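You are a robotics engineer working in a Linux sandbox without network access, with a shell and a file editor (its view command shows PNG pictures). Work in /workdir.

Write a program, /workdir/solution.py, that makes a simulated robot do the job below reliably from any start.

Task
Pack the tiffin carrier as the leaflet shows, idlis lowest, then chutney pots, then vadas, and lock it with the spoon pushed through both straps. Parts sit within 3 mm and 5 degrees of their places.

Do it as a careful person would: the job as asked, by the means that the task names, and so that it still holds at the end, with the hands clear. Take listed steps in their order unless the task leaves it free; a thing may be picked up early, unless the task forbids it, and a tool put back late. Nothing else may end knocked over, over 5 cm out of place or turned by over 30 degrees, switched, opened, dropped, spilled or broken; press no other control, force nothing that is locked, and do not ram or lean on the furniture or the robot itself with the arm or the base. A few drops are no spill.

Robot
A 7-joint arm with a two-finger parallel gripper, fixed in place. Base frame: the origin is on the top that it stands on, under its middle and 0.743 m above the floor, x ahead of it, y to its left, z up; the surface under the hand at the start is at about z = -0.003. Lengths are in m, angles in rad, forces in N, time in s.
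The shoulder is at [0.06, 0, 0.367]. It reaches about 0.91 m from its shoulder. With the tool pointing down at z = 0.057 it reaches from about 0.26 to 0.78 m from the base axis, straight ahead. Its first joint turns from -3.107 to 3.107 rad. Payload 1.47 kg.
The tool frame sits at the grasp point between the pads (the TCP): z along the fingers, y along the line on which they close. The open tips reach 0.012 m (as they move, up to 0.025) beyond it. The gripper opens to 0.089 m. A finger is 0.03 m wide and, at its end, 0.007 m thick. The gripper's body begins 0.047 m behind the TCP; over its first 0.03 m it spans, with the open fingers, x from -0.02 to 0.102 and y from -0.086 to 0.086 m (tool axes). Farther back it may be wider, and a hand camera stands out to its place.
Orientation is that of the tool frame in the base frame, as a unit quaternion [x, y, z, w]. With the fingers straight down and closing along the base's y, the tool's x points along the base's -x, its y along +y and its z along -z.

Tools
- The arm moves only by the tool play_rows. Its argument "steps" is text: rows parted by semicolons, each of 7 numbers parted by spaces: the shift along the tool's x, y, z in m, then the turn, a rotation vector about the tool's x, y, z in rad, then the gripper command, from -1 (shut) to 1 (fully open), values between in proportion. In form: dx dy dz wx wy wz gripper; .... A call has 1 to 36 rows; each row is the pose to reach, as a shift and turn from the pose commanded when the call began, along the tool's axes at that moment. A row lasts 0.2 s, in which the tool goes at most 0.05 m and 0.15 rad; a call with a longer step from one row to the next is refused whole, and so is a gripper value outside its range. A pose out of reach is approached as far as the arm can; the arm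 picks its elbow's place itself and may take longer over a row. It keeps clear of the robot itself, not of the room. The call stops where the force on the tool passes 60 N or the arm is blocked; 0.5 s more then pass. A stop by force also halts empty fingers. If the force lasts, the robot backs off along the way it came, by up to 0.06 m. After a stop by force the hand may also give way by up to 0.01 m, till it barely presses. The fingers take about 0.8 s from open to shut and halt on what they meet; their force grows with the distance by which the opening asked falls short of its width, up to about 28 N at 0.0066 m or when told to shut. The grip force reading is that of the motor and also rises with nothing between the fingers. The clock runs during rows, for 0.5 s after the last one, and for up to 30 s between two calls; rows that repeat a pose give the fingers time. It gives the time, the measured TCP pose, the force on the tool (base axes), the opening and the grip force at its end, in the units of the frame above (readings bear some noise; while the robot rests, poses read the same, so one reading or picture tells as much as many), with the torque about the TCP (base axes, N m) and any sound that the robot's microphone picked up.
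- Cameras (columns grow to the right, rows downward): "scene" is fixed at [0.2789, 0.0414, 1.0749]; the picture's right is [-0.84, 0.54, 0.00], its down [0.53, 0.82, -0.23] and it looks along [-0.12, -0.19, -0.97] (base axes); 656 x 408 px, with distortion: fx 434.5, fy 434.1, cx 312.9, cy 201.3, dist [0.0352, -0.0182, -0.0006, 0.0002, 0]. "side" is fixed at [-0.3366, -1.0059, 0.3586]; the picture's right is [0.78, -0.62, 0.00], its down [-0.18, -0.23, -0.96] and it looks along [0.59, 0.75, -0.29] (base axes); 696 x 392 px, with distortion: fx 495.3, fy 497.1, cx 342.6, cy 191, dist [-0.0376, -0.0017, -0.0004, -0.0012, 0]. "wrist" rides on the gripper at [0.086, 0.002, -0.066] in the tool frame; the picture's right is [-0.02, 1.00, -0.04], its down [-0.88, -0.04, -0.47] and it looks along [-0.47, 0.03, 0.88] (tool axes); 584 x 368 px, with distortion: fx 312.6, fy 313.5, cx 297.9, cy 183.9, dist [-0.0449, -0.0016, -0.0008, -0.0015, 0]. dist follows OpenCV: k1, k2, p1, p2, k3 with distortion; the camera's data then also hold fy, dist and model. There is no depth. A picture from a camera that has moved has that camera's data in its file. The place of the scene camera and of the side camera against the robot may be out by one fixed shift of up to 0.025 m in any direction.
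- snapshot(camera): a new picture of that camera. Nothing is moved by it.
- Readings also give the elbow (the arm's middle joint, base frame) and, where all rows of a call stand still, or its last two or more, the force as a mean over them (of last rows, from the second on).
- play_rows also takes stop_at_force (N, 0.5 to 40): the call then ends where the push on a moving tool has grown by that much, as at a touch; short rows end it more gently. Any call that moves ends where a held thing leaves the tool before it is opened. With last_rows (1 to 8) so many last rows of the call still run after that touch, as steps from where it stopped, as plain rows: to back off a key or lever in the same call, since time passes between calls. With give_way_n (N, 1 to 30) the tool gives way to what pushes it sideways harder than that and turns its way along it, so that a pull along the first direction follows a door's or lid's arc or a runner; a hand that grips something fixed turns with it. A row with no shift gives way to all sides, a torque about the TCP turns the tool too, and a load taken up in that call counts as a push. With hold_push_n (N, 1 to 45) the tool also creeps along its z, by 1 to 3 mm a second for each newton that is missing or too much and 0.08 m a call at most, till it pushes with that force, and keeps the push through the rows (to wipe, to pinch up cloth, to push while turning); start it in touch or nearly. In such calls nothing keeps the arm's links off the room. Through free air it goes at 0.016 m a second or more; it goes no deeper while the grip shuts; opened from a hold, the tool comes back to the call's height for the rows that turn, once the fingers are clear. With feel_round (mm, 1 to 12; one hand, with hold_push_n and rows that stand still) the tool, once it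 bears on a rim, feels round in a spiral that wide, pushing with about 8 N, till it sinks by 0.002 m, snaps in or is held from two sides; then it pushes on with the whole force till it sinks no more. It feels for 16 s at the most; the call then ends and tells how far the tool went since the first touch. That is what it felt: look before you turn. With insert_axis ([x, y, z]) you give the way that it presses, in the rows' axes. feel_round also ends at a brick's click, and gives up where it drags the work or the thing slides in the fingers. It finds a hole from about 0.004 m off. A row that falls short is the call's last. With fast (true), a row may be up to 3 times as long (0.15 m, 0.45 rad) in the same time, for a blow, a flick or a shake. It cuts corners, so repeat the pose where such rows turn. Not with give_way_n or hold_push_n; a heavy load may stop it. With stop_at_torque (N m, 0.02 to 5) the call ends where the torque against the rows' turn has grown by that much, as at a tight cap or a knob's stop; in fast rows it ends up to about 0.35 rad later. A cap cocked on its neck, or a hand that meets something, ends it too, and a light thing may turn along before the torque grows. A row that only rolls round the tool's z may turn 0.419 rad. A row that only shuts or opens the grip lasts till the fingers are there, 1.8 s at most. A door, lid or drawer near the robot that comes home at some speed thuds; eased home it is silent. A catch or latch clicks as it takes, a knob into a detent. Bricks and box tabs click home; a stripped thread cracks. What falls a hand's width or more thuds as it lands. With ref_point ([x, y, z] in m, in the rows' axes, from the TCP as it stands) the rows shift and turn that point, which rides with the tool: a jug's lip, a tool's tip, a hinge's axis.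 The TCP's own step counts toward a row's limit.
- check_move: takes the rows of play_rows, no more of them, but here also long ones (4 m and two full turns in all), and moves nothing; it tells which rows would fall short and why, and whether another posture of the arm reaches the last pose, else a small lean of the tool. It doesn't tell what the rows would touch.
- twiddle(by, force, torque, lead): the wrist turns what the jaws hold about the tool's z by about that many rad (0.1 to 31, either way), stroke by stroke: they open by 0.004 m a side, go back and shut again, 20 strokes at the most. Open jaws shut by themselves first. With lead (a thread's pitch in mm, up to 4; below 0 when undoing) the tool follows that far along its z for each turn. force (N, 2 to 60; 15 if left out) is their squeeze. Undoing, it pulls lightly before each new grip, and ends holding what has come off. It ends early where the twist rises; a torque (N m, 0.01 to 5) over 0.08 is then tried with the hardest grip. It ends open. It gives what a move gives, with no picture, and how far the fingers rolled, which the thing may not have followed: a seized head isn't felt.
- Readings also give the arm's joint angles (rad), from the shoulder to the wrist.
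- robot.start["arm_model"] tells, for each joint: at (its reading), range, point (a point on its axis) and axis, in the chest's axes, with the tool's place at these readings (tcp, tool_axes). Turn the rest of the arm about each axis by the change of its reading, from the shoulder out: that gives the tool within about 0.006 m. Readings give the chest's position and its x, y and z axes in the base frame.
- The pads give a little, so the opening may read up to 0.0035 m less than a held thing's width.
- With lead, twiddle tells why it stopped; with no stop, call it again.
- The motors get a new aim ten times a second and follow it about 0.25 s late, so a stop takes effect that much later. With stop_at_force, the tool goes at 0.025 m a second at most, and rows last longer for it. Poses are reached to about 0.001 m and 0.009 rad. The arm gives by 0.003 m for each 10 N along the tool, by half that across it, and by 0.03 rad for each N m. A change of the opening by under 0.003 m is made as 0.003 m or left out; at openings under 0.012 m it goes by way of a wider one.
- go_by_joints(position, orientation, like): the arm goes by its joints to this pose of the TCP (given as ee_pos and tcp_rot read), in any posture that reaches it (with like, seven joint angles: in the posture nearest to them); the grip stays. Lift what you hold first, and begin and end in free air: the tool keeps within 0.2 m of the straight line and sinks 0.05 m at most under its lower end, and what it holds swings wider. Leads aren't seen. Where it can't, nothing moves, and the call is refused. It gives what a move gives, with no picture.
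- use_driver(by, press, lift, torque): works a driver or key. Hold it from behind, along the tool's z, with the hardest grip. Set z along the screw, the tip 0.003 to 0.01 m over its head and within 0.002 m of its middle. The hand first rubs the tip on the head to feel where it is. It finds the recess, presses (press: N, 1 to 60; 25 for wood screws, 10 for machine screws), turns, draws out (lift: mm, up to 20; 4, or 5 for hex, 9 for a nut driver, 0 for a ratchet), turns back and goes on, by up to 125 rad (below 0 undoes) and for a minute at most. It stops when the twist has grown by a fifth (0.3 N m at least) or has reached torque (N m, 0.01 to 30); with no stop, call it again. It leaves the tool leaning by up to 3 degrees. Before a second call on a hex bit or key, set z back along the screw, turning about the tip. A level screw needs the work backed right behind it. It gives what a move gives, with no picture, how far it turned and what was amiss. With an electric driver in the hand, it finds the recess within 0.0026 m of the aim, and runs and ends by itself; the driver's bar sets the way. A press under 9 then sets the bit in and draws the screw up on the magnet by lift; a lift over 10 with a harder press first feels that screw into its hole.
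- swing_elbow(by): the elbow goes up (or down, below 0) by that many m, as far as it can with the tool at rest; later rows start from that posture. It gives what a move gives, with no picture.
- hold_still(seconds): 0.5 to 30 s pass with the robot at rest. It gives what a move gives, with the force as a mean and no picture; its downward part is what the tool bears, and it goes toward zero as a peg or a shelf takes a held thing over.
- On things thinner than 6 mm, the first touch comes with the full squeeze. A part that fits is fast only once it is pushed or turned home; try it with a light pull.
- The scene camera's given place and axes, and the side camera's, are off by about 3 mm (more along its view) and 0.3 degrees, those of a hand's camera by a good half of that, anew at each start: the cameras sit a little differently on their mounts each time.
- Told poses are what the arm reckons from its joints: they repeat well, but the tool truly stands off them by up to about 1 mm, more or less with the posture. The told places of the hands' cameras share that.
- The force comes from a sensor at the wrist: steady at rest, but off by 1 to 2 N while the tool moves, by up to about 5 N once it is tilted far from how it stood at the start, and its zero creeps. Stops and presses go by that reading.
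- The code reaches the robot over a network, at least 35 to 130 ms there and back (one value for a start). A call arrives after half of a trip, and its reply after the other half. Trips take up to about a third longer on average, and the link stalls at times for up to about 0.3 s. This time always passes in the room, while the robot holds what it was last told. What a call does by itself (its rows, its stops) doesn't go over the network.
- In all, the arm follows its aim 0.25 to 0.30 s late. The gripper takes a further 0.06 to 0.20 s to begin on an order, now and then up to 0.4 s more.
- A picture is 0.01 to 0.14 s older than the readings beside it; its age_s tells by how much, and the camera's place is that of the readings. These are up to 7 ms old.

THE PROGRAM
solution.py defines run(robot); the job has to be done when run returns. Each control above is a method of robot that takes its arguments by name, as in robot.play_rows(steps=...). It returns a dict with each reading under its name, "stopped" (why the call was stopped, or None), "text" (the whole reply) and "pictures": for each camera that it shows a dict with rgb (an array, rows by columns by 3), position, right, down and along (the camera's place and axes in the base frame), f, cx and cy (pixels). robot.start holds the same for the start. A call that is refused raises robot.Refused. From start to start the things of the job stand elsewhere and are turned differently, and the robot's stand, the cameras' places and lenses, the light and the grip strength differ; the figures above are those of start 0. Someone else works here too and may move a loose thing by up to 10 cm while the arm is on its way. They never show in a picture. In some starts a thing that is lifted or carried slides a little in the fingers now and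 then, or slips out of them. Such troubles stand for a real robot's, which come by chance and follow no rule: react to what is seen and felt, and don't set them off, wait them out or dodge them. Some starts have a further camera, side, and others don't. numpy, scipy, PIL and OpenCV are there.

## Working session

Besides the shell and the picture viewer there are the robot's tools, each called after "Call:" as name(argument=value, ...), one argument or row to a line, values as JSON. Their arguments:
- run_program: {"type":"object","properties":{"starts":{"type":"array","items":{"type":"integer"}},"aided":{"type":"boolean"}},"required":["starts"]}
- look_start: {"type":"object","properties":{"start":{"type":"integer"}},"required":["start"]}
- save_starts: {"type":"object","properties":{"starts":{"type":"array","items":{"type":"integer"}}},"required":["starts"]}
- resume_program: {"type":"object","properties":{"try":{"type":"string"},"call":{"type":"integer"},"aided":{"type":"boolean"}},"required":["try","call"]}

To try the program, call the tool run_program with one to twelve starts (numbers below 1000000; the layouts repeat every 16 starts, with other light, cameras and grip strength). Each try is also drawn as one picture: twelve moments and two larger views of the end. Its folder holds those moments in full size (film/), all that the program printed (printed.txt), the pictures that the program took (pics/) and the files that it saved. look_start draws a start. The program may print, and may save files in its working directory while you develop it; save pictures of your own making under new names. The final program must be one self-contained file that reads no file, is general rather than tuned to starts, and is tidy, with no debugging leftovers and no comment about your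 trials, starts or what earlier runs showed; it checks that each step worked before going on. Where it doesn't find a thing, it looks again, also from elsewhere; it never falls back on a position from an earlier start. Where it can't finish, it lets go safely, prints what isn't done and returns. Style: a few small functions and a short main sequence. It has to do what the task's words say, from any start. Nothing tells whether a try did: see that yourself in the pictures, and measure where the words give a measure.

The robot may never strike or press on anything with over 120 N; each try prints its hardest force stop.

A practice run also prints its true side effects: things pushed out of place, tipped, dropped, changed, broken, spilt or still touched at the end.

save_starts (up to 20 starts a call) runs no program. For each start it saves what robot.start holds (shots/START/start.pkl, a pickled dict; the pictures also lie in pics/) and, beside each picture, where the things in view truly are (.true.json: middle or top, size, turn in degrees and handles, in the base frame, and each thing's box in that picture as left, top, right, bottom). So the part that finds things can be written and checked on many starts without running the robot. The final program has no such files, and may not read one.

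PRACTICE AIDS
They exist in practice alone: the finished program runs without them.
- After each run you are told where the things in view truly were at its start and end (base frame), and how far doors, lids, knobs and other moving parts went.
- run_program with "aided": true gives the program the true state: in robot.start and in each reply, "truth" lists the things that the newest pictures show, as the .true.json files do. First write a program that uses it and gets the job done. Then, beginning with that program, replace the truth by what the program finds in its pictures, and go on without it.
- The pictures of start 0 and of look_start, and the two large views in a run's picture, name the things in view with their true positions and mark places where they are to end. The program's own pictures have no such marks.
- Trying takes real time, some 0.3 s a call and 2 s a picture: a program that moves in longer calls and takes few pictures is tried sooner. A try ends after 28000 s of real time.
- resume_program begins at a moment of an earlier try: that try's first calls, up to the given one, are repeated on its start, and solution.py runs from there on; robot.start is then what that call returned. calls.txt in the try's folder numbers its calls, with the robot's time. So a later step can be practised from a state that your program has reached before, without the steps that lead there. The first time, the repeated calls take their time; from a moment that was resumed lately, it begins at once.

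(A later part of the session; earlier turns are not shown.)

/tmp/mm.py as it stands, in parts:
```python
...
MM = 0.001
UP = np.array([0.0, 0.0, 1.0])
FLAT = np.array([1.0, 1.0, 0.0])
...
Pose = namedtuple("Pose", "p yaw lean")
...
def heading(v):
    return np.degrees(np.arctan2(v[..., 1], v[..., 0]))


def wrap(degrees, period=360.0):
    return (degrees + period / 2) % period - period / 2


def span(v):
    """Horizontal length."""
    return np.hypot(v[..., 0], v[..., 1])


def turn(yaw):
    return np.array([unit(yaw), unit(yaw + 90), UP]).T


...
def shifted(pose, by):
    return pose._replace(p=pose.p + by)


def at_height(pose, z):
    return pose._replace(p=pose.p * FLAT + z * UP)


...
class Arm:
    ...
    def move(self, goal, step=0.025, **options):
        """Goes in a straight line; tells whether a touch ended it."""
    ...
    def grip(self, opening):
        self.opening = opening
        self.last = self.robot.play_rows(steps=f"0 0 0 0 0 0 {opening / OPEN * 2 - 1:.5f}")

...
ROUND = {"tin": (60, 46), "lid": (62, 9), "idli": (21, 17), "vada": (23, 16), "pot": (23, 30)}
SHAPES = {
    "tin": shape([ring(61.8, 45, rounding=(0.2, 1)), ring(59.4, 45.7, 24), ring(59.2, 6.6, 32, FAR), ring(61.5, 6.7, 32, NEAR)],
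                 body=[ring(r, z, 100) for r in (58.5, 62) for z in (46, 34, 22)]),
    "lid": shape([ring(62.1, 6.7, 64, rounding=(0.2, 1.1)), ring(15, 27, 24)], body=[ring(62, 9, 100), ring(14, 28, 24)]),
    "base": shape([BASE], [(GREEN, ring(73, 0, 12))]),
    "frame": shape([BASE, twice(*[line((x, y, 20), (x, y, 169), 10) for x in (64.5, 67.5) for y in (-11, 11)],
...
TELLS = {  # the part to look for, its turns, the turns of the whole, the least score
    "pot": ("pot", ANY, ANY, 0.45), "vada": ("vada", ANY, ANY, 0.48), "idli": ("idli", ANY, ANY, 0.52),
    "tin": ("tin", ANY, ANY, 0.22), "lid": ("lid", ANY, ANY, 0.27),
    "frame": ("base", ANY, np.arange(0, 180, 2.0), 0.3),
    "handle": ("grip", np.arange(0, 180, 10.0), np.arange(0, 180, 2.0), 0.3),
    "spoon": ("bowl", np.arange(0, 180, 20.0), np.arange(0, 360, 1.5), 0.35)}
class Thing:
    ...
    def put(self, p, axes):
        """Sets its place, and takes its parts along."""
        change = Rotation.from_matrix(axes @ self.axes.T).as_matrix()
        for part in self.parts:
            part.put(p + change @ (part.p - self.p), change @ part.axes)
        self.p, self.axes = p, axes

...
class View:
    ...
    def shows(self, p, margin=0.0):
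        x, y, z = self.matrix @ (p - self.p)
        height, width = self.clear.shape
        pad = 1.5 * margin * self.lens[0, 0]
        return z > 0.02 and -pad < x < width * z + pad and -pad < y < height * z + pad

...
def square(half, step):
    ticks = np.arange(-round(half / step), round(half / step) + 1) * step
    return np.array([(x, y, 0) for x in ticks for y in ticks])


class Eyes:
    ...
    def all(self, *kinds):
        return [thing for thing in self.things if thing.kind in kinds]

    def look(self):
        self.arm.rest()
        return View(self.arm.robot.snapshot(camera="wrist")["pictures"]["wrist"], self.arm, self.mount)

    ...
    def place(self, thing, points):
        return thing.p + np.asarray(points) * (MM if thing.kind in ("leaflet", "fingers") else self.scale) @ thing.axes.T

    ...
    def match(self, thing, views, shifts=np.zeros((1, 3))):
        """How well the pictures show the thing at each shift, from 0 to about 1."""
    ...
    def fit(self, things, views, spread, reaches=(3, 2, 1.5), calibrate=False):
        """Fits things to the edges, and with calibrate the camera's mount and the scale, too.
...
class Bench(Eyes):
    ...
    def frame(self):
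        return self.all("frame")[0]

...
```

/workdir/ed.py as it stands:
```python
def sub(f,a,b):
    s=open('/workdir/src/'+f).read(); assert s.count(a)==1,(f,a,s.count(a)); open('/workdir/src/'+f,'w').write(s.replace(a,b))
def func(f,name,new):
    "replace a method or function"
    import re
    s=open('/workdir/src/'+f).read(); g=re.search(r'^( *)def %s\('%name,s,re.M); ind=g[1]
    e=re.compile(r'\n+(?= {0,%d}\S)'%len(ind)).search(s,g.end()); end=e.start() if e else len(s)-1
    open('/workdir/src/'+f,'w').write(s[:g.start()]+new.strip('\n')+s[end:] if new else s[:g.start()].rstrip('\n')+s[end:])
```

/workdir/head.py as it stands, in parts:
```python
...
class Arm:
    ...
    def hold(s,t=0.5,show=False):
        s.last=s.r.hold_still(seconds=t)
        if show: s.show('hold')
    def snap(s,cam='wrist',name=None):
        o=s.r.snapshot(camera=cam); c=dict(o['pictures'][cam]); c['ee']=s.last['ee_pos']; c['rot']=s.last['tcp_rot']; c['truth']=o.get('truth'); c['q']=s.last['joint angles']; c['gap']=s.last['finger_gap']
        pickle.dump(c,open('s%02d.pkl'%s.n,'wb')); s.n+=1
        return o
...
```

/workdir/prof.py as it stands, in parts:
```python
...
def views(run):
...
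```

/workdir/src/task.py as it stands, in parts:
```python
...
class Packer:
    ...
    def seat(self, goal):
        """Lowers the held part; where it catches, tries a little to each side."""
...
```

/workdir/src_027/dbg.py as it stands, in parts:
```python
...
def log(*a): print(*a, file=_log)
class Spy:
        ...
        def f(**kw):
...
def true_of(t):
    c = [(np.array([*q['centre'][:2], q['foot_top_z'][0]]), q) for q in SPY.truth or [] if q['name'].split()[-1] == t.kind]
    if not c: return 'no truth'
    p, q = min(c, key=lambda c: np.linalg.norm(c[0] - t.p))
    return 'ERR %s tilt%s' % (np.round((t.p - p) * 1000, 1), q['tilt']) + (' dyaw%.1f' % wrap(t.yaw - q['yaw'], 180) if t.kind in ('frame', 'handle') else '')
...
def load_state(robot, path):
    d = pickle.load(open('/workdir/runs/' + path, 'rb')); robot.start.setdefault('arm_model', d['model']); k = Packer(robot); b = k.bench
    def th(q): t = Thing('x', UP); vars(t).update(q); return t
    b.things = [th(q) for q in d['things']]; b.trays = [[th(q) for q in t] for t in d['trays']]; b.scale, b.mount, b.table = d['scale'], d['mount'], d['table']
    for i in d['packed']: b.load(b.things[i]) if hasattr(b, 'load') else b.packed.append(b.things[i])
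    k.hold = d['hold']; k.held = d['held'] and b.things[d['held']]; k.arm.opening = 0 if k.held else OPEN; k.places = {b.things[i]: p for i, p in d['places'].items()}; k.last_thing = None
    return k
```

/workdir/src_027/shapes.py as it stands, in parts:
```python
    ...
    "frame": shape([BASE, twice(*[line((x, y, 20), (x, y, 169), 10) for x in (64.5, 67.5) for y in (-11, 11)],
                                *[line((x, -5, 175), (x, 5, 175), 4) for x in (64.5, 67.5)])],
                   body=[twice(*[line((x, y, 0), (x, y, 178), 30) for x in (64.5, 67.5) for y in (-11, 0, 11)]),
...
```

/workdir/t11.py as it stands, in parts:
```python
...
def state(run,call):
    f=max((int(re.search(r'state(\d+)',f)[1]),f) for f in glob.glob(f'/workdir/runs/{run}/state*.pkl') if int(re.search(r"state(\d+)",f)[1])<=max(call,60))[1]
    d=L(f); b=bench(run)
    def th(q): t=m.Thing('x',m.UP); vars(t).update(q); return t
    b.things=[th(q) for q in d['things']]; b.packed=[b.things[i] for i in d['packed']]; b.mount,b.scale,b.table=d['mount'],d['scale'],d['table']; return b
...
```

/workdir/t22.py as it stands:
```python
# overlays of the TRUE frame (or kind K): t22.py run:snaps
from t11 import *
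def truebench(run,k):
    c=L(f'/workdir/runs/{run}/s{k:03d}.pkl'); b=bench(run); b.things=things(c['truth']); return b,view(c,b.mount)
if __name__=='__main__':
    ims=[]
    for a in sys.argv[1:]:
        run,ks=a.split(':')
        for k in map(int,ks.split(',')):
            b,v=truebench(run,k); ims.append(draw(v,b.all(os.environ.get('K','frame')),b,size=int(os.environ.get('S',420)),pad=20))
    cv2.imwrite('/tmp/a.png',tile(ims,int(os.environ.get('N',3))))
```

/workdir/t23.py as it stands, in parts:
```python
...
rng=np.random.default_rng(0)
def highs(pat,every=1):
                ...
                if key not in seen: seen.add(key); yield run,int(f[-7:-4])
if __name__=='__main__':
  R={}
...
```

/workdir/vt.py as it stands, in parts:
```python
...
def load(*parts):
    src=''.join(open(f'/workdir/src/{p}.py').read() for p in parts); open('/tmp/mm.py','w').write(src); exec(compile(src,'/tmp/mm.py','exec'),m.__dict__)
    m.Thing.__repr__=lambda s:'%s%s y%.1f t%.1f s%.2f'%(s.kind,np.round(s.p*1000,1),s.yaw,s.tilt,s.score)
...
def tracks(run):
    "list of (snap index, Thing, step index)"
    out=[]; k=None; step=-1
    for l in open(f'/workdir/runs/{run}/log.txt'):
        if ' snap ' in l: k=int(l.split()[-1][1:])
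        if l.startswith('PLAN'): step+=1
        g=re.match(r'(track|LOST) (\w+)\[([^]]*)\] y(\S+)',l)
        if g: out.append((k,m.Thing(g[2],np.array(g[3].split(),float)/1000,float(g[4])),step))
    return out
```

```bash
cd /workdir && python3 - <<'E'
from ed import *
func('bench.py','track','''
    def track(self, thing, views, radius, least, rise=0.2, tilt=0, spins=(0,)):
        """Follows a thing that should be about where it was; tells whether it is."""
        p, axes, shifts, scores = thing.p, thing.axes, square(radius, min(MM, radius / 4)), []
        was = self.match(thing, views[-1:])[0]  #DBG
        for by in spins:
            thing.put(p, turn(by) @ axes)
            scores.append(self.match(thing, views[-1:], shifts) - 8 * span(shifts) - min(abs(by), 4) / 100)
        spin, shift = divmod(np.argmax(scores), len(shifts))
        thing.put(p + shifts[shift], turn(spins[spin]) @ axes)
        self.fit([thing], views, (3, rise, tilt, 0 if thing.kind in ROUND else 2))
        thing.score = self.match(thing, views[-1:])[0]
        found = thing.score > least * TELLS[thing.kind][3]
        log('track' if found else 'LOST', thing, 'by', np.round((thing.p - p) / MM, 1), true_of(thing), 'was%.2f' % was, '+%d' % len(thing.parts))  #DBG
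        if not found:
            thing.put(p, axes)
        return found
''')
E
cat > t24.py <<'E'
from t23 import *
from functools import partial
D=[]
for run,k in highs(sys.argv[1]):
    b,v=truebench(run,k); f=b.frame
    if all(v.shows(b.place(f,[x,0,175]),-.004) for x in (-66,66)): D.append((run,k,b,v,sum(m.span(t.p-f.p)<.02 for t in b.all('tin','lid','handle'))))
line,twice=m.line,m.twice
def model(sides,tops,hole,chamf,n=10):
    e=[line((x,y,20),(x,y,169),n) for x in sides for y in (-11,11)]+[line((x,-5,175),(x,5,175),4) for x in tops]
    e+=[line((x,-5,z),(x,5,z),4) for x,z in hole]+[line((64.5,s*6,175),(64.5,s*11,169),2) for s in chamf]
    return m.SHAPES['frame']._replace(edges=np.vstack([m.BASE,twice(*e)]))
def test(name,sh,rise=.2,radius=.002,spins=np.arange(-3,3.1,.5)):
    m.SHAPES['frame']=sh; rng=np.random.default_rng(0); E=[]
    for run,k,b,v,lev in D*2:
        t=b.frame; p,A=t.p,t.axes; t.put(p+rng.normal(0,.0007,3)*m.FLAT,m.turn(t.yaw+rng.normal(0,1)))
        b.track(t,[v],radius,0,rise,0,spins); E.append([*((t.p-p)@A)*1000,m.wrap(t.yaw-m.heading(A[:,0])),t.score,lev]); t.put(p,A)
    E=np.array(E); E=E[E[:,5]<5]; print(name,len(E),'rms',np.sqrt((E[:,:4]**2).mean(0)),'z%.1f'%E[:,2].mean(),'max',abs(E[:,:4]).max(0),'score',E[:,4].min().round(2),np.median(E[:,4]).round(2)); return E
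if __name__=='__main__':
    B=(64.5,67.5)
    test('now',model(B,B,[],[])); test('now z',model(B,B,[],[]),1.5)
    test('inner',model(B[:1],B,[],[],20)); test('inner z',model(B[:1],B,[],[],20),1.5)
    test('hole',model(B,B,[(64.5,157),(67.5,157)],[])); test('hole z',model(B,B,[(64.5,157),(67.5,157)],[]),1.5)
    test('all',model(B,B,[(64.5,157),(67.5,157)],(1,-1),14))
E
python3 t24.py '029*'
```

```text
now 100 rms [0.51 0.57 0.04 0.28] z-0.0 max [1.23 1.28 0.08 0.64] score 0.2 0.32
now z 100 rms [0.54 0.57 0.82 0.27] z-0.6 max [1.22 1.28 1.66 0.65] score 0.21 0.34
inner 100 rms [0.54 0.56 0.04 0.26] z-0.0 max [1.27 1.27 0.07 0.61] score 0.22 0.33
inner z 100 rms [0.55 0.57 0.82 0.26] z-0.6 max [1.23 1.26 1.67 0.58] score 0.23 0.36
hole 100 rms [0.44 0.57 0.07 0.27] z-0.1 max [1.17 1.28 0.14 0.64] score 0.23 0.35
hole z 100 rms [0.53 0.57 0.92 0.27] z-0.6 max [1.22 1.29 1.87 0.64] score 0.26 0.37
all 100 rms [0.46 0.56 0.09 0.28] z-0.1 max [1.18 1.27 0.17 0.65] score 0.22 0.36
```

```bash
cd /workdir && python3 - <<'E'
from ed import *
sub('shapes.py','''*[line((x, -5, 175), (x, 5, 175), 4) for x in (64.5, 67.5)])],''','''*[line((x, -5, z), (x, 5, z), 4) for x in (64.5, 67.5) for z in (157, 175)])],''')
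E
cat > t25.py <<'E'
from t22 import *
for k in (51,52):
    b,v=truebench('029_start6',k); print([(t.kind,round(t.yaw)) for t in b.things if m.span(t.p-b.frame.p)<.05])
R={}
for d in sorted(glob.glob('runs/029*')):
    T=open(d+'/log.txt').read()
    for g in re.finditer(r'snap s(\d+)\n(?:.*hold.*\n)*(?:track|LOST) (?!frame)(\w+).*\n(?:SLID\n)?(?:track|LOST) frame',T):
        b,v=truebench(d[5:],int(g[1]))
        if not b.all('frame'): continue
        f=b.frame; p,y=f.p,f.yaw; o=[]
        for by in (0,7):
            f.put(p,m.turn(y+by)); o.append(b.match(f,[v],m.square(.0007,.0007)).max())
        R.setdefault(g[2],[]).append(o)
for k,r in R.items(): r=np.array(r); print(k,len(r),np.percentile(r[:,0],[0,20,50]),np.percentile(r[:,1],[50,100]))
E
python3 t25.py; ./lg 029_start14 985 1030 | grep -E "PUSH|DROOP|track|LOST|SLID" | cut -c1-130;  ./lg 029_start10 1030 1130 | grep -E "PUSH|DROOP|spoon|SLID|TOUCH" | cut -c1-130
```

```text
[('frame', -178), ('tin', 147), ('tin', 144), ('idli', 88), ('idli', -159), ('idli', 133), ('idli', 88)]
[('frame', -166), ('tin', 147), ('tin', 156), ('idli', 91), ('idli', -133), ('idli', 158), ('idli', 117)]
tin 15 [0.16 0.26 0.28] [0.18 0.28]
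idli 16 [0.2  0.25 0.29] [0.13 0.24]
pot 12 [0.17 0.24 0.27] [0.16 0.21]
vada 12 [0.16 0.23 0.27] [0.14 0.21]
lid 4 [0.18 0.23 0.28] [0.2  0.24]
handle 12 [0.02 0.09 0.12] [0.1  0.19]
spoon 2 [0.01 0.06 0.13] [0.09 0.13]
track spoon[258.7 67.3 -0.9] y67.6 s0.38 by [1.2 1.3 -0.] no truth was0.28 +0 spun0
track spoon[449.3 287.1 207.4] y69.4 t0.5 s0.37 by [-1. -2.2 -2.1] no truth was0.28 +0 spun0
track frame[414.9 198.3 -7.3] y69.3 s0.23 by [0.8 1.4 0.] ERR [0.9 1.3 0.7] dyaw0.3 was0.19 +16 spun0
DROOP 9.2
PUSH 0 0 0.0
track frame[415.2 198.8 -7.3] y69.3 s0.20 by [0.3 0.5 -0.] ERR [1.2 1.8 0.7] dyaw0.3 was0.19 +16 spun0
track frame[414.3 196.5 -7.3] y69.4 s0.34 by [-0.9 -2.2 0.] ERR [0.3 -0.5 0.7] dyaw0.4 was0.22 +16 spun0
LOST frame[414.4 196.5 -7.2] y69.5 s0.08 by [0.1 -0. 0.] ERR [0.4 -0.5 0.8] dyaw0.5 was0.08 +0 spun0
LOST tin[415. 197.2 73.4] y50.6 s0.04 by [0.3 1.1 0.] ERR [1. 1.2 0.4] was0.11 +0 spun0
LOST spoon[448. 288.1 134.] y69.2 s0.20 by [-1.5 -2.2 -0.] no truth was0.07 +0 spun0
DROOP -6.5
 #1058 play 36 @1.4 [351.9 -152.8 169.5] y100.4 l-0.7 F [-0.6, 0.3, 0.6] g31.3/26.7 TOUCH28
 #1059 play 12 @1.4 [352.7 -155.4 169.5] y100.4 l-0.7 F [-0.8, 0.0, 0.5] g31.3/26.8 TOUCH4
PUSH 0 0 19.4
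 #1065 play 36 @1.4 [344.5 -121.1 170.8] y100.4 l-0.7 F [-0.6, 0.1, 0.3] g31.3/27.0 TOUCH12
 #1066 play 28 @1.4 [345.2 -123.6 171.1] y100.4 l-0.7 F [-0.5, 0.1, 0.7] g31.3/27.3 TOUCH4
PUSH 0 2 51.9
 #1071 play 36 @1.4 [326.1 -36.6 167.3] y100.4 l-0.7 F [-0.7, 0.0, 0.7] g31.3/27.1 TOUCH4
 #1072 play 36 @1.4 [326.2 -37.3 168.2] y100.4 l-0.7 F [-0.5, 0.4, 0.7] g31.3/26.9 TOUCH3
PUSH 0 -2 140.3
 #1077 play 36 @1.4 [323.7 -38.9 169.] y100.4 l-0.7 F [-0.6, 0.3, 0.6] g31.3/26.5 TOUCH5
 #1078 play 36 @1.4 [326. -48.1 168.8] y100.6 l-0.7 F [0.0, 0.2, 0.7] g31.3/26.9 TOUCH6
 #1079 play 36 @1.4 [325.6 -49.7 169.2] y100.6 l-0.7 F [-0.5, 0.3, 0.5] g31.3/27.1 TOUCH3
PUSH 3 0 128.3
 #1084 play 36 @1.4 [330.4 -47.2 169.2] y100.4 l-0.8 F [-1.6, -0.3, 0.8] g31.3/26.2 TOUCH9
 #1085 play 36 @1.4 [343.8 -104.4 170.3] y100.5 l-0.8 F [-0.9, 0.0, 0.5] g31.3/26.8 TOUCH32
PUSH -3 0 0.0
 #1089 play 6 @1.4 [362.7 -184.1 169.5] y99.5 l-0.4 F [-0.6, 0.2, 0.3] g31.3/26.6 TOUCH6
track spoon[361.6 -186.1 135.7] y101.7 s0.41 by [0.9 -4. -0.] no truth was0.07 +0 spun0
RESULT spoon seen [0.5 -3.2 -0.] 3.2 
NUDGE spoon [-0.5 3.2 0.]
track spoon[360.8 -183.3 135.6] y101.4 s0.40 by [-0.8 2.9 -0.] no truth was0.11 +0 spun0
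RESULT spoon seen [-0.4 -0.4 -0.] 0.6 
```

```bash
cd /workdir && cat > src/exp.py <<'E'


def run(robot):
    k = load_state(robot, '029_start6/' + sorted((f for f in __import__('os').listdir('/workdir/runs/029_start6') if f.startswith('state')), key=lambda f: abs(int(f[5:-4]) - 335))[0]); arm, b = k.arm, k.bench
    arm.opening = arm.gap
    def show():
        b.look(); print(round(arm.p[2] * 1000), arm.last['mean force'], [(q['name'][-3:], q['centre'][2], q['yaw'], q['tilt']) for q in SPY.truth if 'tiffin' in q['name'] and span(np.array(q['centre']) - b.frame.p) < .05])
    show(); robot.snapshot(camera='scene')
    arm.move(shifted(arm.pose, 0.03 * UP), 0.01); show()
    arm.move(shifted(arm.pose, 0.0235 * UP)); show()
    arm.move(shifted(arm.pose, 0.047 * UP)); show()
    arm.move(at_height(arm.pose, .25)); show()
E
./mk task.py exp.py dbg.py; grep "^PLAN tin" runs/029_start6/log.txt | sed -n 2p
```

```text
PLAN tin[ 335.8 -131.8   -2.1] y0.0 t0.0 s0.38 c0.0 [-0.     -0.0579  0.0194  0.      0.0029] [170.      0.014 330.      0.   ]
```

Call:
resume_program(
  try="029_start6",
  call=360,
  aided=true,
)

```text
start 6: the program ran to its end; ended at 547 s after 15 calls; force stops 0; side effects: none; picture: runs/030_start6/film.png
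truly, at the start (base frame, m): tiffin frame middle [0.3, -0.345, 0.079], turned -178.0 degrees; tiffin tin middle [0.336, -0.131, 0.02], turned 166.0 degrees; tiffin tin middle [0.195, -0.128, 0.02], turned -32.0 degrees; tiffin tin middle [0.339, 0.004, 0.02], turned -179.0 degrees; tiffin lid middle [0.208, 0.013, 0.011], turned 134.0 degrees; idli middle [0.331, -0.537, 0.008], turned 56.0 degrees; idli middle [0.339, -0.59, 0.008], turned 79.0 degrees; idli middle [0.197, -0.616, 0.008], turned 86.0 degrees; idli middle [0.213, -0.537, 0.008], turned 161.0 degrees; chutney pot middle [0.282, -0.617, 0.012], turned 33.0 degrees; chutney pot middle [0.338, -0.663, 0.012], turned -26.0 degrees; chutney pot middle [0.359, -0.717, 0.012], turned -155.0 degrees; vada middle [0.369, -0.456, 0.004], turned -111.0 degrees; vada middle [0.2, -0.725, 0.008], turned 109.0 degrees; vada middle [0.275, -0.682, 0.008], turned 161.0 degrees; tiffin handle middle [-0.008, -0.66, 0.018], turned -82.0 degrees
truly, at the end (base frame, m): tiffin frame middle [0.3, -0.348, 0.079], turned -166.0 degrees; tiffin tin middle [0.299, -0.345, 0.059], turned 147.0 degrees; tiffin tin middle [0.195, -0.128, 0.02], turned -32.0 degrees; tiffin tin middle [0.299, -0.347, 0.02], turned 156.0 degrees; tiffin lid middle [0.208, 0.013, 0.011], turned 134.0 degrees; idli middle [0.263, -0.341, 0.013], turned 91.0 degrees; idli middle [0.298, -0.317, 0.013], turned -133.0 degrees; idli middle [0.306, -0.36, 0.013], turned 158.0 degrees; idli middle [0.273, -0.375, 0.017], turned 117.0 degrees; chutney pot middle [0.282, -0.617, 0.012], turned 33.0 degrees; chutney pot middle [0.338, -0.663, 0.012], turned -26.0 degrees; chutney pot middle [0.359, -0.717, 0.012], turned -155.0 degrees; vada middle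 [0.369, -0.456, 0.004], turned -111.0 degrees; vada middle [0.2, -0.725, 0.008], turned 109.0 degrees; vada middle [0.275, -0.682, 0.008], turned 161.0 degrees; tiffin handle middle [-0.008, -0.66, 0.018], turned -82.0 degrees
80 [-0.06, 0.35, -0.18] [('ame', 0.079, -166.0, 0), ('tin', 0.059, 147.0, 0), ('tin', 0.02, 156.0, 0)]
111 [-0.06, 0.4, -0.28] [('ame', 0.079, -166.0, 0), ('tin', 0.059, 147.0, 0), ('tin', 0.02, 156.0, 0)]
134 [-0.03, 0.38, -0.27] [('ame', 0.079, -166.0, 0), ('tin', 0.059, 147.0, 0), ('tin', 0.02, 156.0, 0)]
182 [-0.01, 0.46, -0.23] [('ame', 0.079, -166.0, 0), ('tin', 0.059, 147.0, 0), ('tin', 0.02, 156.0, 0)]
250 [0.0, 0.36, -0.19] [('ame', 0.079, -166.0, 0), ('tin', 0.059, 147.0, 0), ('tin', 0.02, 156.0, 0)]
```

```bash
cd /workdir && python3 - <<'E'
s=open('src/exp.py').read(); i=s.index('    show(); robot')
open('src/exp.py','w').write(s[:i].replace('arm.opening = arm.gap','arm.opening = 0')+'''    show()
    for z in (0.086, 0.083, 0.081, 0.0795): arm.move(at_height(arm.pose, z), 0.001, stop_at_force=3); show()
''')
E
./mk task.py exp.py dbg.py
```

```text
(no output)
```

Call:
resume_program(
  try="029_start6",
  call=357,
  aided=true,
)

```text
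start 6: the program ran to its end; ended at 543 s after 14 calls; force stops 0; side effects: tiffin tin0 is still touched; picture: runs/031_start6/film.png
truly, at the start (base frame, m): tiffin frame middle [0.3, -0.345, 0.079], turned -178.0 degrees; tiffin tin middle [0.336, -0.131, 0.02], turned 166.0 degrees; tiffin tin middle [0.195, -0.128, 0.02], turned -32.0 degrees; tiffin tin middle [0.339, 0.004, 0.02], turned -179.0 degrees; tiffin lid middle [0.208, 0.013, 0.011], turned 134.0 degrees; idli middle [0.331, -0.537, 0.008], turned 56.0 degrees; idli middle [0.339, -0.59, 0.008], turned 79.0 degrees; idli middle [0.197, -0.616, 0.008], turned 86.0 degrees; idli middle [0.213, -0.537, 0.008], turned 161.0 degrees; chutney pot middle [0.282, -0.617, 0.012], turned 33.0 degrees; chutney pot middle [0.338, -0.663, 0.012], turned -26.0 degrees; chutney pot middle [0.359, -0.717, 0.012], turned -155.0 degrees; vada middle [0.369, -0.456, 0.004], turned -111.0 degrees; vada middle [0.2, -0.725, 0.008], turned 109.0 degrees; vada middle [0.275, -0.682, 0.008], turned 161.0 degrees; tiffin handle middle [-0.008, -0.66, 0.018], turned -82.0 degrees
truly, at the end (base frame, m): tiffin frame middle [0.299, -0.345, 0.079], turned -178.0 degrees; tiffin tin middle [0.299, -0.346, 0.068], turned 144.0 degrees; tiffin tin middle [0.195, -0.128, 0.02], turned -32.0 degrees; tiffin tin middle [0.299, -0.346, 0.02], turned 135.0 degrees; tiffin lid middle [0.208, 0.013, 0.011], turned 134.0 degrees; idli middle [0.273, -0.322, 0.013], turned 57.0 degrees; idli middle [0.317, -0.328, 0.013], turned -178.0 degrees; idli middle [0.309, -0.374, 0.013], turned 104.0 degrees; idli middle [0.269, -0.362, 0.013], turned 102.0 degrees; chutney pot middle [0.282, -0.617, 0.012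], turned 33.0 degrees; chutney pot middle [0.338, -0.663, 0.012], turned -26.0 degrees; chutney pot middle [0.359, -0.717, 0.012], turned -155.0 degrees; vada middle [0.369, -0.456, 0.004], turned -111.0 degrees; vada middle [0.2, -0.725, 0.008], turned 109.0 degrees; vada middle [0.275, -0.682, 0.008], turned 161.0 degrees; tiffin handle middle [-0.008, -0.66, 0.018], turned -82.0 degrees
92 [-0.09, 0.51, -1.15] [('ame', 0.079, -178.0, 0), ('tin', 0.071, 147.0, 0), ('tin', 0.02, 144.0, 0)]
86 [0.05, 0.44, -1.1] [('ame', 0.079, -178.0, 0), ('tin', 0.064, 147.0, 0), ('tin', 0.02, 144.0, 0)]
83 [0.01, 0.37, -1.08] [('ame', 0.079, -178.0, 0), ('tin', 0.061, 147.0, 0), ('tin', 0.02, 144.0, 0)]
81 [-0.1, 0.41, -1.11] [('ame', 0.079, -178.0, 0), ('tin', 0.059, 147.0, 0), ('tin', 0.02, 144.0, 0)]
80 [-0.01, 0.36, -1.14] [('ame', 0.079, -178.0, 0), ('tin', 0.068, 144.0, 4), ('tin', 0.02, 135.0, 0)]
```

```bash
cd /workdir && cat > st <<'E'
#!/usr/bin/env python3
# st RUNGLOB: what seating a tin or lid did to the tin below and its food (aided runs)
import sys,glob,re,pickle,numpy as np
n=0; out=[]
for d in sorted(glob.glob(f'/workdir/runs/{sys.argv[1]}')):
    try: T=open(d+'/log.txt').read()
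    except OSError: continue
    for g in re.finditer(r'snap s(\d+)\n((?:(?!.* snap ).*\n)*?seat.*\n(?:(?!.* snap ).*\n)*).* snap s(\d+)',T):
        A,B=[pickle.load(open(d+'/s%s.pkl'%k,'rb'))['truth'] for k in (g[1],g[3])]
        F=[[q for q in t or [] if 'frame' in q['name']] for t in (A,B)]
        if not all(F): continue
        f=np.array(F[0][0]['centre']); ins=lambda t,ks:[q for q in t if q['name'].split()[-1] in ks and np.hypot(*(q['centre']-f)[:2])<.05 and q['centre'][2]<.15]
        if not ins(A,['tin']) or ins(A,['lid']): continue
        near=lambda q:min([r for r in B if r['name']==q['name']],key=lambda r:np.linalg.norm(np.subtract(r['centre'],q['centre'])),default=q)
        low=max(ins(A,['tin']),key=lambda q:q['centre'][2]); dy=(near(low)['yaw']-low['yaw']+180)%360-180
        mv=max([x for x in [np.linalg.norm(np.subtract(near(q)['centre'],q['centre']))*1000 for q in ins(A,['idli','pot','vada'])] if x<30]+[0])
        top=max(ins(B,['tin','lid']),key=lambda q:q['centre'][2]); n+=1
        s=[round(float(x),1) for x in re.findall(r'^seat (\S+)',g[2],re.M)]
        if abs(dy)>1.5 or mv>1.8 or len(s)>1 or len(sys.argv)>2: out.append('%s s%s %s rel%.0f turn%+.0f food%.0f seat%s'%(d[14:].replace('_start',':'),g[1],top['name'][7],(top['yaw']-low['yaw'])%360,dy,mv,s[:4]))
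print(n,'seatings'); print('\n'.join(out))
E
chmod +x st; ./st '02[0-9]*'; ./lg 029_start14 0 9999 | grep -B12 -m1 "TROUBLE the tin" | cut -c1-120 | head -0; grep -h "^seat" runs/02[79]*/log.txt | awk '{printf "%.1f ",$2}' | cut -c1-700
```

```text
29 seatings
026:6 s045 t rel4 turn+11 food24 seat[2.4, 2.6, 2.4]
027:12 s099 l rel196 turn+0 food1 seat[2.4, 2.1]
027:37 s074 t rel359 turn-1 food2 seat[9.7, 10.0, 9.6, 10.2]
027:37 s081 t rel357 turn-3 food12 seat[32.2, 31.8, 31.7, 31.5]
027:6 s045 t rel4 turn+13 food18 seat[0.2]
029:10 s077 t rel308 turn+0 food3 seat[0.5]
029:11 s149 l rel277 turn+0 food1 seat[2.7, -1.3]
029:14 s047 t rel300 turn+1 food2 seat[-0.6]
029:14 s074 t rel0 turn+0 food1 seat[5.0, 5.0, 4.8, 4.9]
029:6 s051 t rel3 turn+12 food23 seat[0.8]
029:6 s087 t rel0 turn+0 food1 seat[5.6, 5.8, 5.8, 5.5]
029:6 s094 t rel1 turn+1 food1 seat[4.5, 4.4, 4.2, 4.4]
029:6 s101 t rel286 turn-1 food2 seat[3.8, 4.5, 3.5, 3.7]
029:6 s162 l rel356 turn+0 food1 seat[4.8, 4.9, 5.0, 5.1]
0.8 -0.3 -0.5 -1.4 22.1 21.8 21.6 22.2 21.6 21.7 21.6 21.7 21.9 21.8 22.1 21.5 21.6 22.1 22.0 21.8 21.5 22.1 22.3 21.9 21.6 21.8 21.4 21.6 20.6 21.2 22.0 22.0 22.1 21.6 21.9 21.9 22.0 22.7 22.6 21.8 22.4 21.6 22.1 21.0 21.5 20.8 20.6 21.5 20.8 19.7 22.0 21.6 22.2 22.0 20.2 22.3 34.4 34.1 34.1 34.2 34.0 34.1 34.1 30.8 33.9 31.9 33.4 30.3 33.2 29.6 28.5 29.1 27.3 28.5 27.8 27.9 25.3 27.5 24.7 26.8 23.3 25.6 0.6 -0.5 0.0 2.4 2.1 -0.4 0.9 0.6 1.4 0.4 -0.1 9.7 10.0 9.6 10.2 10.0 10.3 9.7 7.4 10.6 7.7 10.5 10.4 11.7 32.2 31.8 31.7 31.5 31.4 31.6 31.8 32.0 31.5 36.2 31.4 31.5 31.4 0.5 0.2 0.5 0.1 0.2 0.1 0.5 -0.2 -0.2 -0.2 0.6 0.5 2.7 -1.3 22.3 22.1 22.6 22.2 22.4 22.6 22.9 19.9 22.2 22.6 22.4 22.8
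```

```bash
cd /workdir && python3 - <<'E'
s=open('src/exp.py').read(); i=s.index('    def show')
open('src/exp.py','w').write(s[:i]+'''    def state():
        b.look(); T = [q for q in SPY.truth if span(np.array(q['centre']) - b.frame.p) < .05]
        return sorted([q for q in T if 'tin' in q['name'].split()], key=lambda q: q['centre'][2]), np.array([q['centre'] for q in T if q['name'] == 'idli'])
    h0 = arm.pose; (lo, hi), I = state(); c = np.array(hi['centre']) * FLAT
    at = lambda by, z: at_height(Pose(c + turn(by) @ (h0.p - c), h0.yaw + by, 0), z)
    for mode in ('drop', 'press'):
        o = []
        for by in np.r_[0, 0, np.arange(0, -22, -0.7)]:
            arm.move(at(by, .09), 0.004); arm.move(at(by, .0825), 0.002, stop_at_force=3)
            if mode == 'press': arm.move(at(by, .075), 0.0012, stop_at_force=3)
            z = arm.p[2]; arm.grip(0.017); (l2, h2), I2 = state()
            mv = abs(I2 - I).max() * 1000 if I2.shape == I.shape else -1; dy = wrap(l2['yaw'] - lo['yaw'])
            o.append('%.0f' % wrap(h2['yaw'] - lo['yaw']) + ('(by%.0f t%.0f f%.0f z%.1f)' % (by, dy, mv, z * 1000) if abs(dy) > 1.5 or mv > 1.5 else ''))
            arm.move(at(by, .0805)); arm.grip(0); arm.move(at(by, .09), 0.004); (lo, hi), I = state()
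        print(mode, *o)
''')
E
./mk task.py exp.py dbg.py
```

```text
(no output)
```

Call:
resume_program(
  try="029_start6",
  call=357,
  aided=true,
)

```text
start 6: the program ran to its end; ended at 1192 s after 716 calls; force stops 1, the hardest at 60 N; side effects: tiffin tin0 is still touched; picture: runs/032_start6/film.png
truly, at the start (base frame, m): tiffin frame middle [0.3, -0.345, 0.079], turned -178.0 degrees; tiffin tin middle [0.336, -0.131, 0.02], turned 166.0 degrees; tiffin tin middle [0.195, -0.128, 0.02], turned -32.0 degrees; tiffin tin middle [0.339, 0.004, 0.02], turned -179.0 degrees; tiffin lid middle [0.208, 0.013, 0.011], turned 134.0 degrees; idli middle [0.331, -0.537, 0.008], turned 56.0 degrees; idli middle [0.339, -0.59, 0.008], turned 79.0 degrees; idli middle [0.197, -0.616, 0.008], turned 86.0 degrees; idli middle [0.213, -0.537, 0.008], turned 161.0 degrees; chutney pot middle [0.282, -0.617, 0.012], turned 33.0 degrees; chutney pot middle [0.338, -0.663, 0.012], turned -26.0 degrees; chutney pot middle [0.359, -0.717, 0.012], turned -155.0 degrees; vada middle [0.369, -0.456, 0.004], turned -111.0 degrees; vada middle [0.2, -0.725, 0.008], turned 109.0 degrees; vada middle [0.275, -0.682, 0.008], turned 161.0 degrees; tiffin handle middle [-0.008, -0.66, 0.018], turned -82.0 degrees
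truly, at the end (base frame, m): tiffin frame middle [0.312, -0.37, 0.079], turned -153.0 degrees; tiffin tin middle [0.3, -0.346, 0.073], turned 130.0 degrees; tiffin tin middle [0.195, -0.128, 0.02], turned -32.0 degrees; tiffin tin middle [0.31, -0.37, 0.02], turned 176.0 degrees; tiffin lid middle [0.208, 0.013, 0.011], turned 134.0 degrees; idli middle [0.272, -0.367, 0.018], turned 98.0 degrees; idli middle [0.3, -0.339, 0.013], turned -116.0 degrees; idli middle [0.327, -0.378, 0.013], turned 178.0 degrees; idli middle [0.292, -0.401, 0.013], turned 139.0 degrees; chutney pot middle [0.282, -0.617, 0.012], turned 33.0 degrees; chutney pot middle [0.338, -0.663, 0.012], turned -26.0 degrees; chutney pot middle [0.359, -0.717, 0.012], turned -155.0 degrees; vada middle [0.369, -0.456, 0.004], turned -111.0 degrees; vada middle [0.2, -0.725, 0.008], turned 109.0 degrees; vada middle [0.275, -0.682, 0.008], turned 161.0 degrees; tiffin handle middle [-0.008, -0.66, 0.018], turned -82.0 degrees
drop 3 -34 -32 -31 -31 -33 -33 -34 -33 -33 -34 -34 -34 -34 -34 -35 -36 -37 -36 -37 -37 -38 -39 -39 -39 -40 -40 -41 -40 -40 -40 -41 -40 -41
press -19 -18 -19 -20 -20 -21 -23 -23 -24 -25 -26 -28 -30 -31 -32 -32 -33 -33 -33 -31 -31 -33 -34 -37 -39 -40 -41 -42 -43 -43 -44 -45 -45 -45
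```

```bash
cd /workdir && H=1 M=1 ./lg 032_start6 1 17 | cut -c1-150;  python3 - <<'E'
import pickle
for k in range(4):
    c=pickle.load(open(f'/workdir/runs/032_start6/s{k:03d}.pkl','rb')); print(c['call'],[(q['name'][-3:],q['centre'],q['yaw'],q['tilt']) for q in c['truth'] if 'tiffin' in q['name'] and abs(q['centre'][1]+.35)<.06])
E
```

```text
 #1 hold [326.4 -296. 92.5] y151.9 l0.1 F [-0.09, 0.51, -1.15] M [0.03, -0.06, 0.0] g5.2/26.1 
 #2 snap s000
 #3 play 1 [326.3 -295.7 89.5] y151.9 l0.1 F [0.0, 0.4, -1.0] M [-0.01, -0.03, 0.0] g5.2/26.7 
 #4 play 4 @3 [326.2 -295.2 83.] y151.9 l0.0 F [-0.1, 0.4, -1.1] M [0.0, -0.03, 0.0] g5.2/27.0 
 #5 play 1 [325.9 -296.1 83.2] y151.9 l0.0 F [-0.06, 0.52, -0.42] M [-0.08, -0.01, 0.01] g16.9/0.1 
 #6 hold [325.9 -296. 83.1] y151.9 l0.0 F [-0.02, 0.52, -0.14] M [-0.07, 0.01, 0.0] g16.9/0.1 
 #7 snap s001
 #8 play 1 [327.3 -295.8 80.4] y151.9 l0.0 F [-0.2, 0.4, 0.0] M [-0.05, -0.01, 0.0] g16.9/0.1 
 #9 play 1 [326.7 -296.5 82.1] y151.9 l0.4 F [0.81, 2.05, 3.42] M [-0.11, -0.07, -0.01] g5.2/26.6 stopped in row 1: the force on the tool passed its l
 #10 play 2 [326.1 -295.5 88.5] y151.9 l0.1 F [0.1, 0.3, -1.0] M [0.01, -0.01, 0.0] g5.2/26.4 
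 #11 hold [326.2 -295.5 88.5] y151.9 l0.0 F [-0.03, 0.38, -1.26] M [0.02, -0.01, 0.0] g5.2/26.5 
 #12 snap s002
 #13 play 1 [326.2 -295.4 89.9] y151.9 l0.1 F [-0.2, 0.6, -1.0] M [-0.03, -0.05, 0.0] g5.2/26.9 
 #14 play 4 @3 [326.2 -296.4 82.3] y151.9 l0.1 F [-0.1, 0.3, -0.4] M [-0.03, -0.02, 0.0] g5.2/26.8 TOUCH4
 #15 play 1 [326.2 -296.3 82.3] y151.9 l0.1 F [-0.03, 0.49, -0.21] M [-0.08, 0.02, 0.0] g16.9/0.1 
 #16 hold [326.2 -296.4 82.3] y151.9 l0.1 F [0.01, 0.48, -0.13] M [-0.08, 0.01, 0.0] g16.9/0.2 
 #17 snap s003
2 [('ame', [0.3, -0.345, 0.079], -178.0, 0), ('tin', [0.299, -0.346, 0.071], 147.0, 0), ('tin', [0.299, -0.346, 0.02], 144.0, 0)]
7 [('ame', [0.3, -0.345, 0.079], -178.0, 0), ('tin', [0.299, -0.346, 0.059], 147.0, 0), ('tin', [0.299, -0.346, 0.02], 144.0, 0)]
12 [('ame', [0.311, -0.369, 0.079], -152.0, 0), ('tin', [0.299, -0.346, 0.073], 144.0, 4), ('tin', [0.311, -0.368, 0.02], 177.0, 0)]
17 [('ame', [0.311, -0.369, 0.079], -152.0, 0), ('tin', [0.297, -0.345, 0.065], 143.0, 0), ('tin', [0.311, -0.368, 0.02], 177.0, 0)]
```

```bash
cd /workdir
cat > sh1 <<'E'
#!/usr/bin/env python3
# sh1 RUN snap...: truth in and near the carrier, relative to the frame (base axes, mm)
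import sys,pickle,numpy as np
for k in sys.argv[2:]:
    c=pickle.load(open(f'/workdir/runs/{sys.argv[1]}/s{int(k):03d}.pkl','rb')); f=[q for q in c['truth'] if 'frame' in q['name']][0]; o=np.array([*f['centre'][:2],f['foot_top_z'][0]])
    print('#%d'%c['call'],o,f['yaw'],*['%s%s%s'%(q['name'].split()[-1][0],np.round(([*q['centre'][:2],q['foot_top_z'][0]]-o)*1000).astype(int).tolist(),'t%d'%q['tilt'] if q['tilt'] else '') for q in c['truth'] if q is not f and 'tiffin' in q['name'] and np.hypot(*(q['centre']-o)[:2])<.06])
E
chmod +x sh1; grep -A9 "snap s074" runs/029_start14/log.txt | sed -E 's/ M \[.*//; s/ +/ /g' | cut -c1-140; ./sh1 029_start14 47 48 74;  grep -A3 -E "snap s(087|094)" runs/029_start6/log.txt | grep -E "^track|SLID" | cut -c1-130;  ./sh1 029_start6 87 94
```

```text
 #566 snap s074
track tin[414.8 196. 190.3] y-10.6 t1.0 s0.26 by [ 0.4 -0. -0.6] ERR [ 1.8 -2. -0.7] tilt1 was0.23 +0 spun0
track frame[406.9 197.7 -7.5] y70.6 t0.0 s0.16 by [-7.6 0.7 -0. ] ERR [-8.1 0.7 0.5] tilt0 dyaw1.6 was0.12 +10 spun0
 #567 play 5 t854 [375.4 246.2 210.2] y-150.7 l32.8 r-0.1 F [-0.1, 0.3, -1.3]
 #568 play 1 t855 [375.4 247.3 209.9] y-150.7 l32.8 r-0.1 F [-0.1, 0.2, -1.4]
 #569 play 22 stop_at=3 t860 [374.9 247.1 122.7] y-150.7 l32.8 r-0.1 F [-0.3, 0.4, -1.3]
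 #570 play 14 stop_at=3 t862 [375. 246.5 116.1] y-150.7 l32.8 r-0.1 F [-0.4, -0.1, -0.4]
seat 4.9707206597661004
 #571 play 1 t863 [374.7 247. 121.1] y-150.6 l32.8 r-0.1 F [-0.5, 0.1, -1.4]
 #572 play 1 t864 [375.3 247.6 120.9] y-150.7 l32.8 r-0.1 F [-0.4, 0.1, -1.5]
#365 [ 0.414  0.197 -0.008] -111.0 t[0, 1, 198]t1 t[1, 0, 4]
#380 [ 0.415  0.197 -0.008] -111.0 t[-1, 3, 42] t[0, 2, 4]
#566 [ 0.415  0.197 -0.008] -111.0 t[0, 1, 42] t[0, 2, 4] t[-2, 1, 199]t1
track tin[ 299.4 -354.1  192.6] y84.0 t0.1 s0.48 by [-0.4  0.2 -0.3] ERR [-0.6 -0.1  0.6] tilt0 was0.45 +0 spun0
track frame[ 302.  -359.5   -5.9] y-176.0 t0.0 s0.17 by [ 1.3 -0.3 -0. ] ERR [  2.  -11.5   0.1] tilt0 dyaw-10.0 was0.13 +10 spun0
track tin[ 301.3 -354.8  194.1] y-75.9 t0.4 s0.28 by [0.5 0.3 0.4] ERR [0.3 0.2 0.1] tilt1 was0.21 +0 spun0
track frame[ 301.6 -360.4   -5.9] y-175.5 t0.0 s0.19 by [-0.4 -0.9 -0. ] ERR [  1.6 -11.4   0.1] tilt0 dyaw-9.5 was0.16 +10 spun0
#699 [ 0.3   -0.348 -0.006] -166.0 t[0, -1, 43] t[0, -6, 198] t[0, -1, 4]
#788 [ 0.3   -0.349 -0.006] -166.0 t[0, 0, 43] t[1, -6, 200]t1 t[0, 0, 4]
```

```bash
cd /workdir && awk '/^PLAN handle/{n++} n>=1&&n<=3' runs/029_start11/log.txt | grep -E "^(track|LOST|PLAN|SLID|TROUBLE)" | sed -E 's/ +/ /g; s/ spun.*//' | cut -c1-130; awk '/^PLAN handle/{n++} n==1' runs/029_start11/log.txt | grep -B3 -m2 "^seat" | sed -E 's/ +/ /g; s/ q \[.*\]//' | cut -c1-150
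```

```text
PLAN handle[ 205.8 -207.9 1.1] y88.0 t0.0 s0.56 c0.5 [-0. 0. 0.0283 0. 0.0141] [0. 0.014 0. 0. ]
track handle[ 205.8 -207.4 1.1] y88.2 t0.0 s0.52 by [-0. 0.6 0. ] ERR [-0.2 0.6 0.1] tilt0 dyaw0.2 was0.47 +0
track handle[ 205.4 -207.4 1.1] y88.2 t0.0 s0.49 by [-0.4 -0.1 0. ] ERR [-0.6 0.6 0.1] tilt0 dyaw0.2 was0.36 +0
track handle[295.8 94.8 204.8] y142.2 t0.4 s0.37 by [-1.6 1.3 -0.2] ERR [-2.2 1.8 0.8] tilt0 dyaw0.2 was0.33 +0
track frame[296.5 94.3 -2.2] y142.9 t0.0 s0.21 by [-0.7 0.8 -0. ] ERR [1.5 2.3 0.8] tilt0 dyaw2.9 was0.18 +15
TROUBLE the handle does not seat
PLAN handle[ 205.8 -207.4 1.1] y88.1 t0.0 s0.37 c0.6 [-0. 0. 0.0283 0. 0.0141] [ 0. 0.014 180. 0. ]
track handle[ 205.6 -207.1 1.1] y88.1 t0.0 s0.52 by [-0.2 0.2 0. ] ERR [-0.4 0.9 0.1] tilt0 dyaw0.1 was0.48 +0
track handle[ 205.5 -201.5 1.1] y88.0 t0.0 s0.45 by [-0.1 5.6 -0. ] ERR [-0.5 6.5 0.1] tilt0 dyaw-0.0 was0.34 +0
TROUBLE out of reach
PLAN handle[ 206.3 -207.1 1.1] y87.9 t0.0 s0.45 c1.5 [-0.0029 0. 0.0283 12. 0.0141] [180. 0.014 180. 0. ]
track handle[ 206.4 -207.4 1.1] y87.8 t0.0 s0.56 by [ 0.1 -0.3 0. ] ERR [0.4 0.6 0.1] tilt0 dyaw-0.2 was0.55 +0
track handle[ 206.3 -207.4 1.1] y87.9 t0.0 s0.45 by [-0.1 -0. 0. ] ERR [0.3 0.6 0.1] tilt0 dyaw-0.1 was0.42 +0
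track handle[295.8 96.3 201. ] y143.0 t0.8 s0.49 by [-0.2 0.8 -2.7] ERR [-0.2 0.3 -2. ] tilt0 dyaw0.0 was0.34 +0
track frame[297.7 93.9 -2.2] y143.3 t0.0 s0.30 by [ 1.2 -0.4 -0. ] ERR [2.7 1.9 0.8] tilt0 dyaw3.3 was0.21 +15
TROUBLE the handle does not seat
 #1608 play 4 t2156 [296.8 93.4 238.1] y143.1 l0.1 r-0.0 F [-0.1, -0.8, -1.5] M [0.13, 0.01, -0.02] g13.9/28.6 
 #1609 play 1 t2157 [297.3 94.7 238.2] y143.1 l0.1 r-0.0 F [-0.1, -0.8, -1.4] M [0.13, 0.02, -0.02] g13.9/28.4 
 #1610 play 34 stop_at=3 t2160 [296.7 94. 225.8] y143.2 l0.0 r-0.3 F [-0.3, -0.9, -1.1] M [0.09, -0.03, -0.04] g13.9/27.4 stopped in row 14: the force
seat 22.338518727152646
 #1611 play 1 t2161 [296.7 94.3 229.9] y143.2 l-0.1 r-0.3 F [-0.4, -0.7, -1.7] M [0.11, -0.02, -0.03] g13.9/27.7 
 #1612 play 1 t2162 [296.1 95.2 231. ] y143.2 l-0.1 r-0.3 F [-0.1, -0.6, -1.5] M [0.12, 0.0, -0.02] g13.9/28.2 
 #1613 play 28 stop_at=3 t2164 [296.1 94.6 225.6] y143.2 l0.1 r-0.1 F [-0.4, -0.6, -0.2] M [0.01, -0.08, -0.04] g13.9/27.8 stopped in row 7: the force
seat 22.13851872715264
```

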